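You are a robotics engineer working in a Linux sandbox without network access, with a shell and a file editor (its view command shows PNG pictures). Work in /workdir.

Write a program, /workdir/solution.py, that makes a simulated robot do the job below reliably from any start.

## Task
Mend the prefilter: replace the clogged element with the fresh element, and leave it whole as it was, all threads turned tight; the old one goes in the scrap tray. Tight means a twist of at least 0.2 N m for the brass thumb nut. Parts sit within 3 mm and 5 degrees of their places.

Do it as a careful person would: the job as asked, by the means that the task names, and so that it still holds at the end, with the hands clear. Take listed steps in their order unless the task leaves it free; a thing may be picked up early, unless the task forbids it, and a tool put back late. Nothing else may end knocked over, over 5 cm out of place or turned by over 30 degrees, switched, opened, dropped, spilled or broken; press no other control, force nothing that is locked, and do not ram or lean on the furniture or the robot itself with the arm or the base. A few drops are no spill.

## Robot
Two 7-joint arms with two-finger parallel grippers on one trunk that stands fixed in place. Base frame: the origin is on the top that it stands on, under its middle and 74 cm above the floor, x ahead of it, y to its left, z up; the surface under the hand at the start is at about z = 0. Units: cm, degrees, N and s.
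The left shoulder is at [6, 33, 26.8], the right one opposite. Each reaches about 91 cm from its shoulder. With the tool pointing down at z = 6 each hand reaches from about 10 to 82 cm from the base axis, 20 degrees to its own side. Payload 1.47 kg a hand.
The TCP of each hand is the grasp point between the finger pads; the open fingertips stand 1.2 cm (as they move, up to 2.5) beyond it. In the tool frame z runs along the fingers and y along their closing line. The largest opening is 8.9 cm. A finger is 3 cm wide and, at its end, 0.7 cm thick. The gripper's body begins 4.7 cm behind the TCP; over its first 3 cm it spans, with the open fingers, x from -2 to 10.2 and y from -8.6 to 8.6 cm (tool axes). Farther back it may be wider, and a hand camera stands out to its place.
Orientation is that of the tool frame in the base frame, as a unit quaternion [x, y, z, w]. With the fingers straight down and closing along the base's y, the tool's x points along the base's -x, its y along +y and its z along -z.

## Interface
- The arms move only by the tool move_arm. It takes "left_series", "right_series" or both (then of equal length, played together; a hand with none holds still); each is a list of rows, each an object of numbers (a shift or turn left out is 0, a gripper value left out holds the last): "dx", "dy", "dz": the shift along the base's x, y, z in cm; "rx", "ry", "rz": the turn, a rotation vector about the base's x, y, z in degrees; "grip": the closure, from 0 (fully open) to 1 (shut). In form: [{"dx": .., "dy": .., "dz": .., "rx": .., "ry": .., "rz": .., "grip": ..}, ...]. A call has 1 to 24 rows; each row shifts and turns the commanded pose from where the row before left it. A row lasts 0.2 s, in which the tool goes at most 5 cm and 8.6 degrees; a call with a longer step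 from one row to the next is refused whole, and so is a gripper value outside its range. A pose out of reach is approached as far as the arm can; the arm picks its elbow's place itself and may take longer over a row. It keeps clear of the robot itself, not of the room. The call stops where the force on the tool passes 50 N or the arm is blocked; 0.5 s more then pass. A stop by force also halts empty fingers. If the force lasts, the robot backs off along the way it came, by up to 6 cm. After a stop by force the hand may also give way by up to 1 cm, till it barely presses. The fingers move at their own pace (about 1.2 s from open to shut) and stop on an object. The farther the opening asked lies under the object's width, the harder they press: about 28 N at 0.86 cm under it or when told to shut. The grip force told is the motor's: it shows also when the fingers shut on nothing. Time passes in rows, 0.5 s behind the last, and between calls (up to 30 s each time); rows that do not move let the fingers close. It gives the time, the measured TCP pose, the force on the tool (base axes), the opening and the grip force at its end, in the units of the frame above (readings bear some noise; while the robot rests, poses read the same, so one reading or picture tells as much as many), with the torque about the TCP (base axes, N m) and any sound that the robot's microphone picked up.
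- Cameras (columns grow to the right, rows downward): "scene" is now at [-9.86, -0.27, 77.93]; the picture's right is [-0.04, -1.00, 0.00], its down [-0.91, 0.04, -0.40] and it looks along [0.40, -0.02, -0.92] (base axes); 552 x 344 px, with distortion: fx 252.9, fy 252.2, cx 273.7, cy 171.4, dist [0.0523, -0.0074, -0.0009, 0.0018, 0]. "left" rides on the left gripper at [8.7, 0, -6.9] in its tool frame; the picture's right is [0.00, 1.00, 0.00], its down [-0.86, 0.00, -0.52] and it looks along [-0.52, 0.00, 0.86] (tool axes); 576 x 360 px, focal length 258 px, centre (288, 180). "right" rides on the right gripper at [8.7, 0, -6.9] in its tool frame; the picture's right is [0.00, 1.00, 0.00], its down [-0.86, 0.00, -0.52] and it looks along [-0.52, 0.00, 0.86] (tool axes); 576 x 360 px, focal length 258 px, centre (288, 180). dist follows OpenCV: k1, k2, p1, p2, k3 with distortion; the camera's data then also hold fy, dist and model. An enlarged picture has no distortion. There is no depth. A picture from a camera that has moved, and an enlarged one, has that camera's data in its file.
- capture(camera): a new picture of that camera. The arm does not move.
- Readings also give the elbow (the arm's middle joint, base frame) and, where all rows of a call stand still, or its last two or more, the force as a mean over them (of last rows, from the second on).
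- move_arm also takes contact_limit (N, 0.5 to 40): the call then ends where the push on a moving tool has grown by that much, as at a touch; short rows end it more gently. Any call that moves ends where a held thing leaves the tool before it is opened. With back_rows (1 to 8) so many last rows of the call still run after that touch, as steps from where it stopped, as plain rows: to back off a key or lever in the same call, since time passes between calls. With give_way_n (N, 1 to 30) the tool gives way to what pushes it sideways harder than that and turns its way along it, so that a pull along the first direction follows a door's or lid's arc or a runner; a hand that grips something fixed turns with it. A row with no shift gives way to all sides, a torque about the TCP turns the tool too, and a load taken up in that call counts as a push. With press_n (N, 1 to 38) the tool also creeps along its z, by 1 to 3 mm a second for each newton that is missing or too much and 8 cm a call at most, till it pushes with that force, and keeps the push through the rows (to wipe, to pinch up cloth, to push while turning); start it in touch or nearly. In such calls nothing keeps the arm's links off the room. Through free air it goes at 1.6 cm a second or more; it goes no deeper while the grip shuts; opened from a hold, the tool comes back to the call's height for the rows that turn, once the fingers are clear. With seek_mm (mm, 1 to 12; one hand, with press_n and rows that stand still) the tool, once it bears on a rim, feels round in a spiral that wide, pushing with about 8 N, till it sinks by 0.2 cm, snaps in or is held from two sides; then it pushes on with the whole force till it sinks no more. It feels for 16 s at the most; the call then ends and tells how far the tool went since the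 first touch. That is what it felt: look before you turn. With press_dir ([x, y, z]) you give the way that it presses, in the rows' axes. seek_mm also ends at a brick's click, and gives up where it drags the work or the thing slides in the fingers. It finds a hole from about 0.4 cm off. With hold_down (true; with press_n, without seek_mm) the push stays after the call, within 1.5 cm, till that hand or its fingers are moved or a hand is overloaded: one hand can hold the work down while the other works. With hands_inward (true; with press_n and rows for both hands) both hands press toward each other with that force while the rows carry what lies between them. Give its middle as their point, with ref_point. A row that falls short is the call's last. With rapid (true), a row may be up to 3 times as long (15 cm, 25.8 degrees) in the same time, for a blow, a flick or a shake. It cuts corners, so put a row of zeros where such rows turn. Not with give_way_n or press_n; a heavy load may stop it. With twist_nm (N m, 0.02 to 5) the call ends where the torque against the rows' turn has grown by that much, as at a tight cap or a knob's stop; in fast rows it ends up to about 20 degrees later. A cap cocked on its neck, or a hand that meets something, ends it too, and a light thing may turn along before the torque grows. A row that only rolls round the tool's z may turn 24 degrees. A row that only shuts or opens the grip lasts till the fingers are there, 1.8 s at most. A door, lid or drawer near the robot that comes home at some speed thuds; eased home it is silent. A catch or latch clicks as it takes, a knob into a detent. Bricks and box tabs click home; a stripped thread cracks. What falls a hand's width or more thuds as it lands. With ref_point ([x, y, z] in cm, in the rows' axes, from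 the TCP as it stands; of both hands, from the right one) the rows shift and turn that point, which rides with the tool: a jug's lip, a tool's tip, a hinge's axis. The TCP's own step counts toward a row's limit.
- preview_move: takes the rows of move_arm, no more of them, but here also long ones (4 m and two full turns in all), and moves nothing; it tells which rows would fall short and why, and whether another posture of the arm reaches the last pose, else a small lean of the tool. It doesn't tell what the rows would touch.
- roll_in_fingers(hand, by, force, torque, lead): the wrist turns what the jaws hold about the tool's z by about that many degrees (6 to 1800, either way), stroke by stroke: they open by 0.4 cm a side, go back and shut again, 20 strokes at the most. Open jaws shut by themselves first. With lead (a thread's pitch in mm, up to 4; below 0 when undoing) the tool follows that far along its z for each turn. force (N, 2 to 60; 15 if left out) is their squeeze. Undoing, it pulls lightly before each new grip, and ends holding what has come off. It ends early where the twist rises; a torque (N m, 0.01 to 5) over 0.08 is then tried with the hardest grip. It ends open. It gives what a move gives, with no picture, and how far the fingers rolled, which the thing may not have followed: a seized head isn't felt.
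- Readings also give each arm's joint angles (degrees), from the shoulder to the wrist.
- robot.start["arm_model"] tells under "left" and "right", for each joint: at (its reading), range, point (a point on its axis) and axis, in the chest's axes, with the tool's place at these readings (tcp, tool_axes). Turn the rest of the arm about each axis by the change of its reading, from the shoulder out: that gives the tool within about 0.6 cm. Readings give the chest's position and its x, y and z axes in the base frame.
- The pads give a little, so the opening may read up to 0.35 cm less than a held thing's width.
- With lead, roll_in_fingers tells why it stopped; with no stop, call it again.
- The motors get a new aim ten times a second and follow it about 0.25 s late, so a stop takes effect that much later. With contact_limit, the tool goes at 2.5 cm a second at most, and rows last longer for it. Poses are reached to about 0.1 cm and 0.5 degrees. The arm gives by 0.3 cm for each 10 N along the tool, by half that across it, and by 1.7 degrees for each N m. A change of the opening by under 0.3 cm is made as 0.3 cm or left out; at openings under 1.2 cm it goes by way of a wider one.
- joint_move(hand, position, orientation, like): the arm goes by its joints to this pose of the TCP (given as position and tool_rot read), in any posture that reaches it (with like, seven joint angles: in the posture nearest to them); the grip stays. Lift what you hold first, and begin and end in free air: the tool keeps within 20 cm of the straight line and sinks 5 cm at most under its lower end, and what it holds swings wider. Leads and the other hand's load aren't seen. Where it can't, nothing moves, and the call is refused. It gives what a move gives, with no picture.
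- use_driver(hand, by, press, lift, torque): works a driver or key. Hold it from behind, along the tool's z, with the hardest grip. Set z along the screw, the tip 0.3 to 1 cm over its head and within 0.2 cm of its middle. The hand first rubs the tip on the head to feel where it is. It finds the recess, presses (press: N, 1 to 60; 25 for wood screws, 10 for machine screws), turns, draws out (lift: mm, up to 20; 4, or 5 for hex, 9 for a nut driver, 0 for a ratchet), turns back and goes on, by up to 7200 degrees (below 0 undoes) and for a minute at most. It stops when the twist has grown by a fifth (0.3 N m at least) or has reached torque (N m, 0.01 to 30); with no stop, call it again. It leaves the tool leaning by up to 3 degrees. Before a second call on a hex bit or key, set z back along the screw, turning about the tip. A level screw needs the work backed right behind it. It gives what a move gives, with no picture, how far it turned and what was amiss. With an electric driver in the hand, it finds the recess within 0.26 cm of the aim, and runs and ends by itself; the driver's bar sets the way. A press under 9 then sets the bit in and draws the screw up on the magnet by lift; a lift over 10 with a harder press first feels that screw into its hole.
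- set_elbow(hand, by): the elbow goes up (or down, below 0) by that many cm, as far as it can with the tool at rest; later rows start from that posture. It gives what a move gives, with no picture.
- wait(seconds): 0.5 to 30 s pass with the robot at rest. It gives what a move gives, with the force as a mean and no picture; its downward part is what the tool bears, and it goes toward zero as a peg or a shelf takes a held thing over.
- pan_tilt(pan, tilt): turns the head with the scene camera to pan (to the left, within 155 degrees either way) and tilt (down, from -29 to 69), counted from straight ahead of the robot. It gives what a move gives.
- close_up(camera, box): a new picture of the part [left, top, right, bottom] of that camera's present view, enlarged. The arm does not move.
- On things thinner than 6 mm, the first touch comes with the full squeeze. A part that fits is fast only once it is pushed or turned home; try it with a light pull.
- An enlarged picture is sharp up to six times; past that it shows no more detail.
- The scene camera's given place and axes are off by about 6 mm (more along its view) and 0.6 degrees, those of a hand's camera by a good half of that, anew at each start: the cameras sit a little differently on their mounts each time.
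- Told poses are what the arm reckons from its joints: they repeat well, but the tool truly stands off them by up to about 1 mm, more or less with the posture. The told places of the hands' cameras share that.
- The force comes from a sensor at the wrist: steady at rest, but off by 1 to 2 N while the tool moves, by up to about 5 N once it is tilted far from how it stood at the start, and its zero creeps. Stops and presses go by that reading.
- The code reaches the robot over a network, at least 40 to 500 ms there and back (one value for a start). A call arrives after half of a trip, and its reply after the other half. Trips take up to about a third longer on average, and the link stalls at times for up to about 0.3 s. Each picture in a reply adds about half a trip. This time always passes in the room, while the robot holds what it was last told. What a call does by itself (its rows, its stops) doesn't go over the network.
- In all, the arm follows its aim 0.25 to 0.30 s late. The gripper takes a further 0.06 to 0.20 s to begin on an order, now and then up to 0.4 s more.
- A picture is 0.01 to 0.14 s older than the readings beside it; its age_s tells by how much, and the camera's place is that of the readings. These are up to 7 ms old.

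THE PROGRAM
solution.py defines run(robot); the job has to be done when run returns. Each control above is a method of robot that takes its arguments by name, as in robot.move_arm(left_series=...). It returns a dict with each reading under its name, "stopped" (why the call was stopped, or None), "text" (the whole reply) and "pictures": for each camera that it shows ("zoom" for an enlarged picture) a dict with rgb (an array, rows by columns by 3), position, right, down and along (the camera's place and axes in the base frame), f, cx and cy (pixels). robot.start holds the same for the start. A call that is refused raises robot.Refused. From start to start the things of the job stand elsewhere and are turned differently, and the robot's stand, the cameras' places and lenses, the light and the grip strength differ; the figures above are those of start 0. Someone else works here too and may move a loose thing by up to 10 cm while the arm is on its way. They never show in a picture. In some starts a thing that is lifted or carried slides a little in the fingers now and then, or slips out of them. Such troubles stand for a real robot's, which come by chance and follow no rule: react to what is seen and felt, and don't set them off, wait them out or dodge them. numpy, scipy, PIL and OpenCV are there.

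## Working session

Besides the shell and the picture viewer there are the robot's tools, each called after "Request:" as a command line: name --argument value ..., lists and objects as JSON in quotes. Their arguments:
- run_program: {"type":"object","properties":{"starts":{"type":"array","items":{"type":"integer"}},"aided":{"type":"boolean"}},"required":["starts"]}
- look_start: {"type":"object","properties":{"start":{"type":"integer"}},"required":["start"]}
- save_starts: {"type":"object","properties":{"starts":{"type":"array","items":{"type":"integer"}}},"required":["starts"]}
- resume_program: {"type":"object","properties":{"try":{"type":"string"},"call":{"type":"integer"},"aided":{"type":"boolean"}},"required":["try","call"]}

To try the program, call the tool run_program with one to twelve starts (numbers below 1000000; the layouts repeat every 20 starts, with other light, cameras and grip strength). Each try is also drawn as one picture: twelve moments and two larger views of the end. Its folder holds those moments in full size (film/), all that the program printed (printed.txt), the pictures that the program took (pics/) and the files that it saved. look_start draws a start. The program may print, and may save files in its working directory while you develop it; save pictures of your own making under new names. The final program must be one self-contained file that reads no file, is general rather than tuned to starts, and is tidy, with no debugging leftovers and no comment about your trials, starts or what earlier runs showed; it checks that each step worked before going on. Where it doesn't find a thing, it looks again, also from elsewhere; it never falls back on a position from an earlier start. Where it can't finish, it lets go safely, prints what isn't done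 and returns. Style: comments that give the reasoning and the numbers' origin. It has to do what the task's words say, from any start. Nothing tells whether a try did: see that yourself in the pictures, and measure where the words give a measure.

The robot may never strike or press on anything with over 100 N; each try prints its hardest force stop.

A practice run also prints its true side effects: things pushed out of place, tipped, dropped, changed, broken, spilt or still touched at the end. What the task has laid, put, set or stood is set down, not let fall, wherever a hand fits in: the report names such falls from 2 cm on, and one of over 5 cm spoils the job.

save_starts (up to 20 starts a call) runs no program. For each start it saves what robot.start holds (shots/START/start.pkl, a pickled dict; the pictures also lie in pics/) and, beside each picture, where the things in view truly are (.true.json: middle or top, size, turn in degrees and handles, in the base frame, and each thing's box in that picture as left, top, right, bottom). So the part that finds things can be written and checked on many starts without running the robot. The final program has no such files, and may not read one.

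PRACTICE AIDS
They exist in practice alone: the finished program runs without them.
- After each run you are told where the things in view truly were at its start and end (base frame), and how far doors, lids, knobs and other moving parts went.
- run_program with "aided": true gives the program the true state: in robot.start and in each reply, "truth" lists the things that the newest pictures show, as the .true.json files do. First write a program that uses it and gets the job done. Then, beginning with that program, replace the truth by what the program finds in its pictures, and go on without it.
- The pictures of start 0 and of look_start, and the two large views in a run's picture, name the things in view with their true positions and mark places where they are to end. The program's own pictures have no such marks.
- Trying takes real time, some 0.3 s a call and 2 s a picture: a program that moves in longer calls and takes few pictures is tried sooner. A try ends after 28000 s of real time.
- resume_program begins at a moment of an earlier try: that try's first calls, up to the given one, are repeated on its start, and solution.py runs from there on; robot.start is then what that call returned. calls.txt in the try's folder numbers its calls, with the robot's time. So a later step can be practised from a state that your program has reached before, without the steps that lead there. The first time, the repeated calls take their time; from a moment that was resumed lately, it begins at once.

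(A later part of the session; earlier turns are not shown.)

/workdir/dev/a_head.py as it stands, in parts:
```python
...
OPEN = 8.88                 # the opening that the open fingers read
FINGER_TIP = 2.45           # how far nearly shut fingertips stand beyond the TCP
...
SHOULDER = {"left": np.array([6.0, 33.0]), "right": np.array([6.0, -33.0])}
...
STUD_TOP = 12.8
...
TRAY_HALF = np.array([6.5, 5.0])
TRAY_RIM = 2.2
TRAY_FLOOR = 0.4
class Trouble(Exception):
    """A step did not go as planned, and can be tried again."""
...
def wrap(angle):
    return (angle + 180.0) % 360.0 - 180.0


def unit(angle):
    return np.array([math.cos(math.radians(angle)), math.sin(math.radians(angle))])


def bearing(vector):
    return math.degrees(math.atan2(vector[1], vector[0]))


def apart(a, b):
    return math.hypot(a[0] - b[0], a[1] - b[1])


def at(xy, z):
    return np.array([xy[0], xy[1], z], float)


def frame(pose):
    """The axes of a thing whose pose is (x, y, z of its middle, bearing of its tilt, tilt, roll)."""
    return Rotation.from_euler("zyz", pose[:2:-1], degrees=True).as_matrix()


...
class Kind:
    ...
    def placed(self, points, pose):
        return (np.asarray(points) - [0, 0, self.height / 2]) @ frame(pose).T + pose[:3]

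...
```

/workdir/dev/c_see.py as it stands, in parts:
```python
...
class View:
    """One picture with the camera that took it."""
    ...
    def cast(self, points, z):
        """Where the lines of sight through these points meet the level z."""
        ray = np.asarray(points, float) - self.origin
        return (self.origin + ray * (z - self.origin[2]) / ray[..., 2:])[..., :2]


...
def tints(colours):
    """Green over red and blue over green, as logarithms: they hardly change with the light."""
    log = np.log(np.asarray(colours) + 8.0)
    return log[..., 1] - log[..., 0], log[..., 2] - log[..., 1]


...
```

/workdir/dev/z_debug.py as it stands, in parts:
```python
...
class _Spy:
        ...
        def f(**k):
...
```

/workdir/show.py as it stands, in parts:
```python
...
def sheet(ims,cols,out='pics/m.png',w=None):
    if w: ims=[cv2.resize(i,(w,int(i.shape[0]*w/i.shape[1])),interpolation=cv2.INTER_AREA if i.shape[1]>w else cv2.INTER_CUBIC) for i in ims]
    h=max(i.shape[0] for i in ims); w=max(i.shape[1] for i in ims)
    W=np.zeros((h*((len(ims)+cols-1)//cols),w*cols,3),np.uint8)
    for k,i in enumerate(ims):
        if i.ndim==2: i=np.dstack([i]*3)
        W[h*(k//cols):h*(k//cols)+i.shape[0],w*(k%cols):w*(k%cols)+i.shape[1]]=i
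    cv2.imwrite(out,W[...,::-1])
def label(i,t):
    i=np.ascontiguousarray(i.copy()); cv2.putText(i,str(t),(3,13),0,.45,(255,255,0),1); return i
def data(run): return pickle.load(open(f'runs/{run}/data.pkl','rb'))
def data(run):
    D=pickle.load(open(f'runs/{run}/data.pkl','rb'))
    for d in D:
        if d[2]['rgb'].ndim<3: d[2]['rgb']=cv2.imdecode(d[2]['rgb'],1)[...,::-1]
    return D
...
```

```bash
cd /workdir && cat > dev/b_arm.py <<'EOF'

# ---------------------------------------------------------------- the arm

def attitude(phi, lean=0.0):
    return Rotation.from_euler("yz", [180.0 + lean, phi - 180.0], degrees=True)


def closure(opening):
    return float(np.clip(1.0 - opening / OPEN, 0.0, 1.0))


def as_row(shift, turn=Rotation.identity()):
    values = [*shift, *turn.as_rotvec(degrees=True)]
    return dict(zip(("dx", "dy", "dz", "rx", "ry", "rz"), map(float, values)))


class Aim(NamedTuple):
    """A pose of the hand."""
    pos: np.ndarray
    phi: float
    lean: float = 0.0

    rot = property(lambda self: attitude(self.phi, self.lean))

    def at_height(self, z):
        return self._replace(pos=at(self.pos, z))

    def backed(self, distance):
        return self._replace(pos=self.carry([0, 0, -distance]))

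    def toward(self, other, share):
        return Aim(*(a + share * (b - a) for a, b in zip(self, other)))

    def carry(self, points):
        """Points of the tool frame, in the base frame."""
        return self.pos + self.rot.apply(points)

    def local(self, points):
        return self.rot.inv().apply(points - self.pos)


class Hand:
    """One arm. Rows are steps from the commanded pose, so that pose is tracked in `aim` and `aim_rot`."""

    def __init__(self, robot, side):
        self.robot, self.side, self.now = robot, side, robot.start
        self.aim, self.aim_rot = self.pos, self.rot
        self.held = None    # the width of what it carries

    def read(self, key):
        return np.array(self.now[f"{self.side}_{key}"], float)

    pos = property(lambda self: self.read("position"))
    rot = property(lambda self: Rotation.from_quat(self.read("tool_rot")))
    force = property(lambda self: self.read("wrist_force"))
    width = property(lambda self: float(self.read("gripper_width")))
    joints = property(lambda self: self.read("joint angles"))

    def outward(self, xy):
        return bearing(np.asarray(xy)[:2] - SHOULDER[self.side])

    def roll_to(self, angle, xy):
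        """This bearing as a `phi` that the wrist reaches without winding up: within half a turn of outward."""
        return self.outward(xy) + wrap(angle - self.outward(xy))

    @property
    def pose(self):
        camera_side, closing = self.aim_rot.as_matrix().T[:2]
        lean = math.degrees(math.asin(np.clip(camera_side[2], -1, 1)))
        return Aim(self.aim.copy(), self.roll_to(bearing(closing) + 90.0, self.aim), lean)

    def call(self, name, **args):
        try:
            self.now = getattr(self.robot, name)(**args)
        finally:
            self.resync()
        if self.held and self.width < self.held - 0.3:
            self.held = None
            raise Trouble("it slipped out of the fingers")

    def resync(self):
        """Keep the tracked pose within what the arm's accuracy and its give under force explain."""
        give = 0.08 + 0.035 * np.linalg.norm(self.force) * (not self.now.get("stopped"))
        self.aim = np.clip(self.aim, self.pos - give, self.pos + give)
        off = (self.aim_rot * self.rot.inv()).as_rotvec(degrees=True)
        off = np.where(abs(off) > 1.0, 0.0, np.clip(off, -0.4, 0.4))
        self.aim_rot = Rotation.from_rotvec(off, degrees=True) * self.rot

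    def play(self, rows, **options):
        """Run any number of rows; gives the reason if they were stopped."""
        for first in range(0, len(rows), 24):
            part = rows[first:first + 24]
            for row in part:
                self.aim = self.aim + [row.get(k, 0.0) for k in ("dx", "dy", "dz")]
                turn = [row.get(k, 0.0) for k in ("rx", "ry", "rz")]
                self.aim_rot = Rotation.from_rotvec(turn, degrees=True) * self.aim_rot
            self.call("move_arm", **{f"{self.side}_series": part}, **options)
            if self.now["stopped"]:
                break
        return self.now["stopped"]

    def rows(self, way, step, turn):
        rows, start, last = [], self.pose, self.aim_rot
        for goal in way:
            shift, swing = goal.pos - start.pos, math.hypot(goal.phi - start.phi, goal.lean - start.lean)
            count = max(1, math.ceil(np.linalg.norm(shift) / step), math.ceil(swing / turn))
            for k in range(1, count + 1):
                rot = start.toward(goal, k / count).rot
                rows.append(as_row(shift / count, rot * last.inv()))
                last = rot
            start = goal
        return rows

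    def reaches(self, way):
        rows = self.rows(way, 10.0, 25.0)
        return len(rows) <= 24 and "every row is in reach" in self.robot.preview_move(
            **{f"{self.side}_series": rows})["text"]

    def move(self, goal, opening=None):
        """Go straight to a pose through free air."""
        rows = self.rows([goal], 3.0, 7.5)
        if opening is not None:
            rows[0]["grip"] = closure(opening)
        elif np.linalg.norm(goal.pos - self.aim) < 0.1 and (goal.rot * self.aim_rot.inv()).magnitude() < 0.01:
            return
        if self.play(rows) or np.linalg.norm(self.pos - goal.pos) > 0.6:
            raise Trouble(self.now["stopped"] or "a pose is out of reach")

    def feel(self, pos, limit, step=0.4):
        """Go straight toward pos, `step` in 0.2 s, till the push has grown by `limit`; tells if it has."""
        shift = pos - self.aim
        count = max(1, math.ceil(np.linalg.norm(shift) / step))
        return bool(self.play([as_row(shift / count)] * count, contact_limit=limit))

    def settle(self, goal):
        """Trim the pose by its readings: a plain move is only good to 0.1 cm and 0.5 degrees."""
        for _ in range(4):
            shift, turn = goal.pos - self.pos, goal.rot * self.rot.inv()
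            if apart(goal.pos, self.pos) < 0.035 and math.degrees(turn.magnitude()) < 0.3:
                return
            self.play([as_row(shift, turn)])

    def grip(self, opening):
        self.held = None
        self.play([{"grip": closure(opening)}])

    def repose(self, pos, phi):
        """Go by the joints to a pose with the tool straight down and the elbow up.

        Both arm links then lie in one upright plane. Their lengths and offsets are from the arm's model.
        """
        upper, fore, pos = 29.77, 35.2, np.asarray(pos, float)
        out, up = apart(pos, SHOULDER[self.side]) - 7.6, pos[2] - 2.1
        span, line = math.hypot(out, up), math.degrees(math.atan2(out, up))

        def corner(a, b):
            return math.degrees(math.acos(np.clip((a * a + span * span - b * b) / (2 * a * span), -1, 1)))

        shoulder = line - corner(upper, fore) - 10.16
        elbow = line + corner(fore, upper) + 12.7 - shoulder
        mirror, azimuth = -1 if self.side == "left" else 1, self.outward(pos)
        joints = [mirror * azimuth, shoulder, 0.0, elbow, 0.0, 180 - shoulder - elbow, mirror * wrap(azimuth - phi)]
        self.aim, self.aim_rot = pos, attitude(phi)
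        self.call("joint_move", hand=self.side, position=pos.tolist(),
                  orientation=self.aim_rot.as_quat().tolist(), like=joints)

EOF
cat > dev/d_table.py <<'EOF'

# ---------------------------------------------------------------- what stands where

class Block(NamedTuple):
    """An upright prism with a rounded rectangle for its plan."""
    xy: np.ndarray
    top: float
    radius: float = 0.0
    half: tuple = (0.0, 0.0)
    angle: float = 0.0

    def gap(self, points):
        """The gap to each point, below 0 inside. Height counts double, since it is known better."""
        over = abs((points[..., :2] - self.xy) @ axes(self.angle).T) - self.half
        beside = np.linalg.norm(np.maximum(over, 0), axis=-1) + np.minimum(over.max(-1), 0) - self.radius
        return np.maximum(beside, 2 * (points[..., 2] - self.top))

    def outline(self):
        return np.array([self.xy + np.multiply(corner, self.half) @ axes(self.angle) + self.radius * unit(turn)
                         for corner in itertools.product((-1, 1), repeat=2) for turn in range(0, 360, 45)])


def hand_shape(opening):
    """Points on the hand's outside in the tool frame: fingers, knuckles, body, wrist and camera."""
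    half = opening / 2
    cuts = np.array([(-20.0, 4.5, 4.5), (-7.7, 3.8, 4.5), (-4.7, 2.0, max(half + 4.2, 6.5)), (-3.2, 1.8, half + 4.0),
                     (-1.5, 1.5, half + 2.6), (0.5, 1.3, half + 1.0), (FINGER_TIP, 1.3, half + 0.8)])  # z, x, y
    square = [(x, y) for x in (-1, 0, 1) for y in np.linspace(-1, 1, 9) if x or abs(y) == 1]
    points = [(x * np.interp(z, cuts[:, 0], cuts[:, 1]), y * np.interp(z, cuts[:, 0], cuts[:, 2]), z)
              for z in (*cuts[:, 0], 1.5, -0.5, -2.4, -4.0, -5.7, -6.7, -10.0, -13.0, -16.0) for x, y in square]
    camera = [(x, y, -4.7) for x in np.linspace(3.0, 10.2, 6) for y in np.linspace(-2.5, 2.5, 5)]
    return np.array([*points, *camera, (11.0, -2.5, -8.5), (11.0, 2.5, -8.5)])


class Thing:
    """A loose part. Its `place` is "home" on the filter, "aside" on the table, "tray", or "astray"."""

    def __init__(self, name, kind, place):
        self.name, self.kind, self.place, self.pose = name, kind, place, None
        self.misses = 0     # the grips in a row that have failed on it

    xy = property(lambda self: self.pose[:2])
    upright = property(lambda self: abs(self.pose[4]) < 25)

    def stand(self, xy, floor, angle=0.0, tilt=0):
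        self.pose = np.array([*xy[:2], floor + self.kind.rests[tilt], angle, tilt, 0.0])

    def point(self, height):
        """The point of its axis at this height over its foot."""
        return self.kind.placed([0, 0, height], self.pose)

    def hull(self):
        return self.kind.placed(np.vstack(list(self.kind.hulls.values())), self.pose)

    def blocks(self):
        for part, hull in self.kind.hulls.items():
            points, plan = self.kind.placed(hull, self.pose), axes(self.pose[3])
            low, high = (f(points[:, :2] @ plan.T, axis=0) for f in (np.min, np.max))
            radius = part.radius * (self.pose[4] % 180 == 0)
            half = np.maximum((high - low) / 2 - radius, 0)
            yield Block((low + high) / 2 @ plan, points[:, 2].max(), radius, half, self.pose[3])


class Table:
    """What stands on the table, to keep the hand and its load clear of it."""

    CELL, MIDDLE, HALF = 0.5, np.array([28.0, 6.0]), 36.0   # the map covers what lies before the robot
    TALLEST = 27.0                                          # the leaflet's stand
    ROBOT = ("mast", "shoulders")

    def __init__(self):
        self.blocks = {"mast": [Block(np.zeros(2), 80.0, 1.5, (2.5, 2.0)), Block(np.zeros(2), 3.0, 5.5)],
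                       "shoulders": [Block(xy, 40.0, 7.0) for xy in SHOULDER.values()]}
        self.distance = None

    def note(self, thing):
        self.blocks[thing.name] = list(thing.blocks())

    def note_filter(self, studs):
        """The plate with the socket and the studs; the pipe fittings may be on either of its long sides."""
        centre, axis = np.mean(studs, 0), bearing(studs[1] - studs[0])
        self.blocks["filter"] = [Block(centre, 1.0, 0.0, (7.5, 4.5), axis), Block(centre, 5.0, 3.2),
                                 Block(centre, 3.3, 1.0, (0.0, 4.6), axis)]
        self.blocks["studs"] = [Block(stud, STUD_TOP, 0.5) for stud in studs]

    def note_tray(self, middle, angle):
        walls = [Block(middle + side * TRAY_HALF * across @ axes(angle), TRAY_RIM, 0.2, TRAY_HALF * across[::-1], angle)
                 for side in (-1, 1) for across in np.eye(2)]
        self.blocks.update({"tray": [Block(middle, TRAY_FLOOR, 0.0, TRAY_HALF, angle)], "tray walls": walls})

    def map_the_rest(self, view):
        """Take all that is not table-green in this head view, and is no known thing, for an obstacle."""
        points, colours = view.plan(self.MIDDLE, 0.0, self.HALF, self.CELL)
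        green = tints(cv2.GaussianBlur(colours, (0, 0), 0.8))[0]
        taken = (green < np.percentile(green, 75) - 0.19).astype(np.uint8)
        for block in itertools.chain(*self.blocks.values()):
            shadow = np.vstack([view.cast([at(p, z) for p in block.outline()], 0.0) for z in (0, min(block.top, 25))])
            hull = cv2.convexHull(np.int32((shadow - points[0, 0, :2])[:, ::-1] / self.CELL + 0.5))
            cv2.fillConvexPoly(taken, hull, 0)
            cv2.polylines(taken, [hull], True, 0, 5)
        taken = cv2.morphologyEx(taken, cv2.MORPH_OPEN, np.ones((3, 3), np.uint8))
        taken[[0, -1]], taken[:, [0, -1]] = 1, 1
        outside, inside = (cv2.distanceTransform(m, cv2.DIST_L2, 5) for m in (1 - taken, taken))
        self.distance = (outside - inside) * self.CELL

    def gaps(self, points, but=()):
        """The gap from each point to anything but the things named."""
        cells = (points[:, :2] - self.MIDDLE + self.HALF) / self.CELL + 0.5
        rows, columns = np.clip(cells.astype(int), 0, len(self.distance) - 1).T
        # In the map a tall thing also covers the table behind it, so there is more room higher up.
        gaps = [np.maximum(self.distance[rows, columns] + 0.3 * points[:, 2], points[:, 2] - self.TALLEST)]
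        gaps += [block.gap(points) for name, blocks in self.blocks.items() if name not in but for block in blocks]
        return np.min(gaps, 0)

    def room(self, points, but=()):
        return float(self.gaps(points, but).min())

    def free_spots(self, thing):
        """Places to put a thing aside, the best first: near, with room for the hand, and in easy reach."""
        steps = np.arange(-self.HALF, self.HALF, 1.5)
        grid = self.MIDDLE + np.array(list(itertools.product(steps, steps)))
        radius = max(part.radius + 0.7 * part.half_length for part in thing.kind.parts)
        gap = self.gaps(np.c_[grid, np.zeros(len(grid))]) - radius
        way, left, mast, right = (np.linalg.norm(grid - xy, axis=1)
                                  for xy in (thing.xy, SHOULDER["left"], (0, 0), SHOULDER["right"]))
        awkward = np.maximum([24 - left, 21 - mast, 32 - right, right - 66], 0).sum(0)
        spots = []
        for xy in grid[np.argsort(way - 4 * np.minimum(gap, 5.5) + 2 * awkward + 100 * (gap < 1.5))][:200]:
            if all(apart(xy, other) > 4 for other in spots):
                spots.append(xy)
        return spots[:5]

EOF
python3 - <<'EOF'
s=open('/workdir/dev/a_head.py').read()
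s=s.replace('''def bearing(vector):''','''def axes(angle):
    """The level directions along and across a bearing, as rows."""
    return np.array([unit(angle), unit(angle + 90)])


def bearing(vector):''')
open('/workdir/dev/a_head.py','w').write(s)
EOF
ls runs/020_start0/ runs/020_start0/film | head -30
```

```text
runs/020_start0/:
calls.txt
data.pkl
film
film.png
log.txt
pics
printed.txt
solution.py

runs/020_start0/film:
00_0s.png
01_29s.png
02_68s.png
03_111s.png
04_161s.png
05_226s.png
06_354s.png
07_487s.png
08_638s.png
09_746s.png
10_875s.png
11_1005s.png
```

View /workdir/start0/pics/000_scene.png

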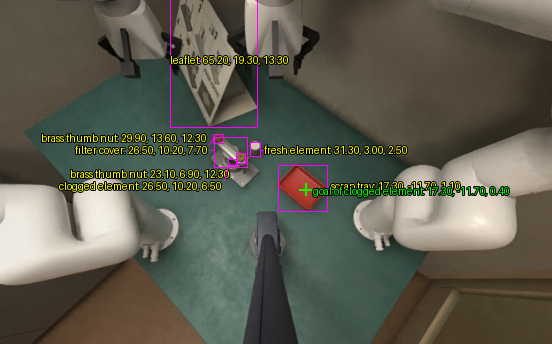

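```bash
cd /workdir && cat > t9.py <<'EOF'
from show import *
g={}
for f in 'a_head c_see'.split(): exec(open(f'dev/{f}.py').read(),g)
globals().update({k:v for k,v in g.items() if not k.startswith('__')})
ims=[]
for run,c in (('020_start0',(26.5,10.25)),('020_start16',(23,6.7)),('020_start19',(30.1,13.8))):
    D=data(run)
    v=View(D[1][2])
    s=np.arange(-11,11,0.05); a,b=np.meshgrid(s,s,indexing='ij')
    P=np.array(c)+a[...,None]*unit(45)+b[...,None]*unit(135)
    im=np.uint8(v.colours(np.dstack([P,np.full_like(a,2.0)])))
    ims.append(label(im,run))
sheet(ims,3)
EOF
python3 t9.py
```

```text
(no output)
```

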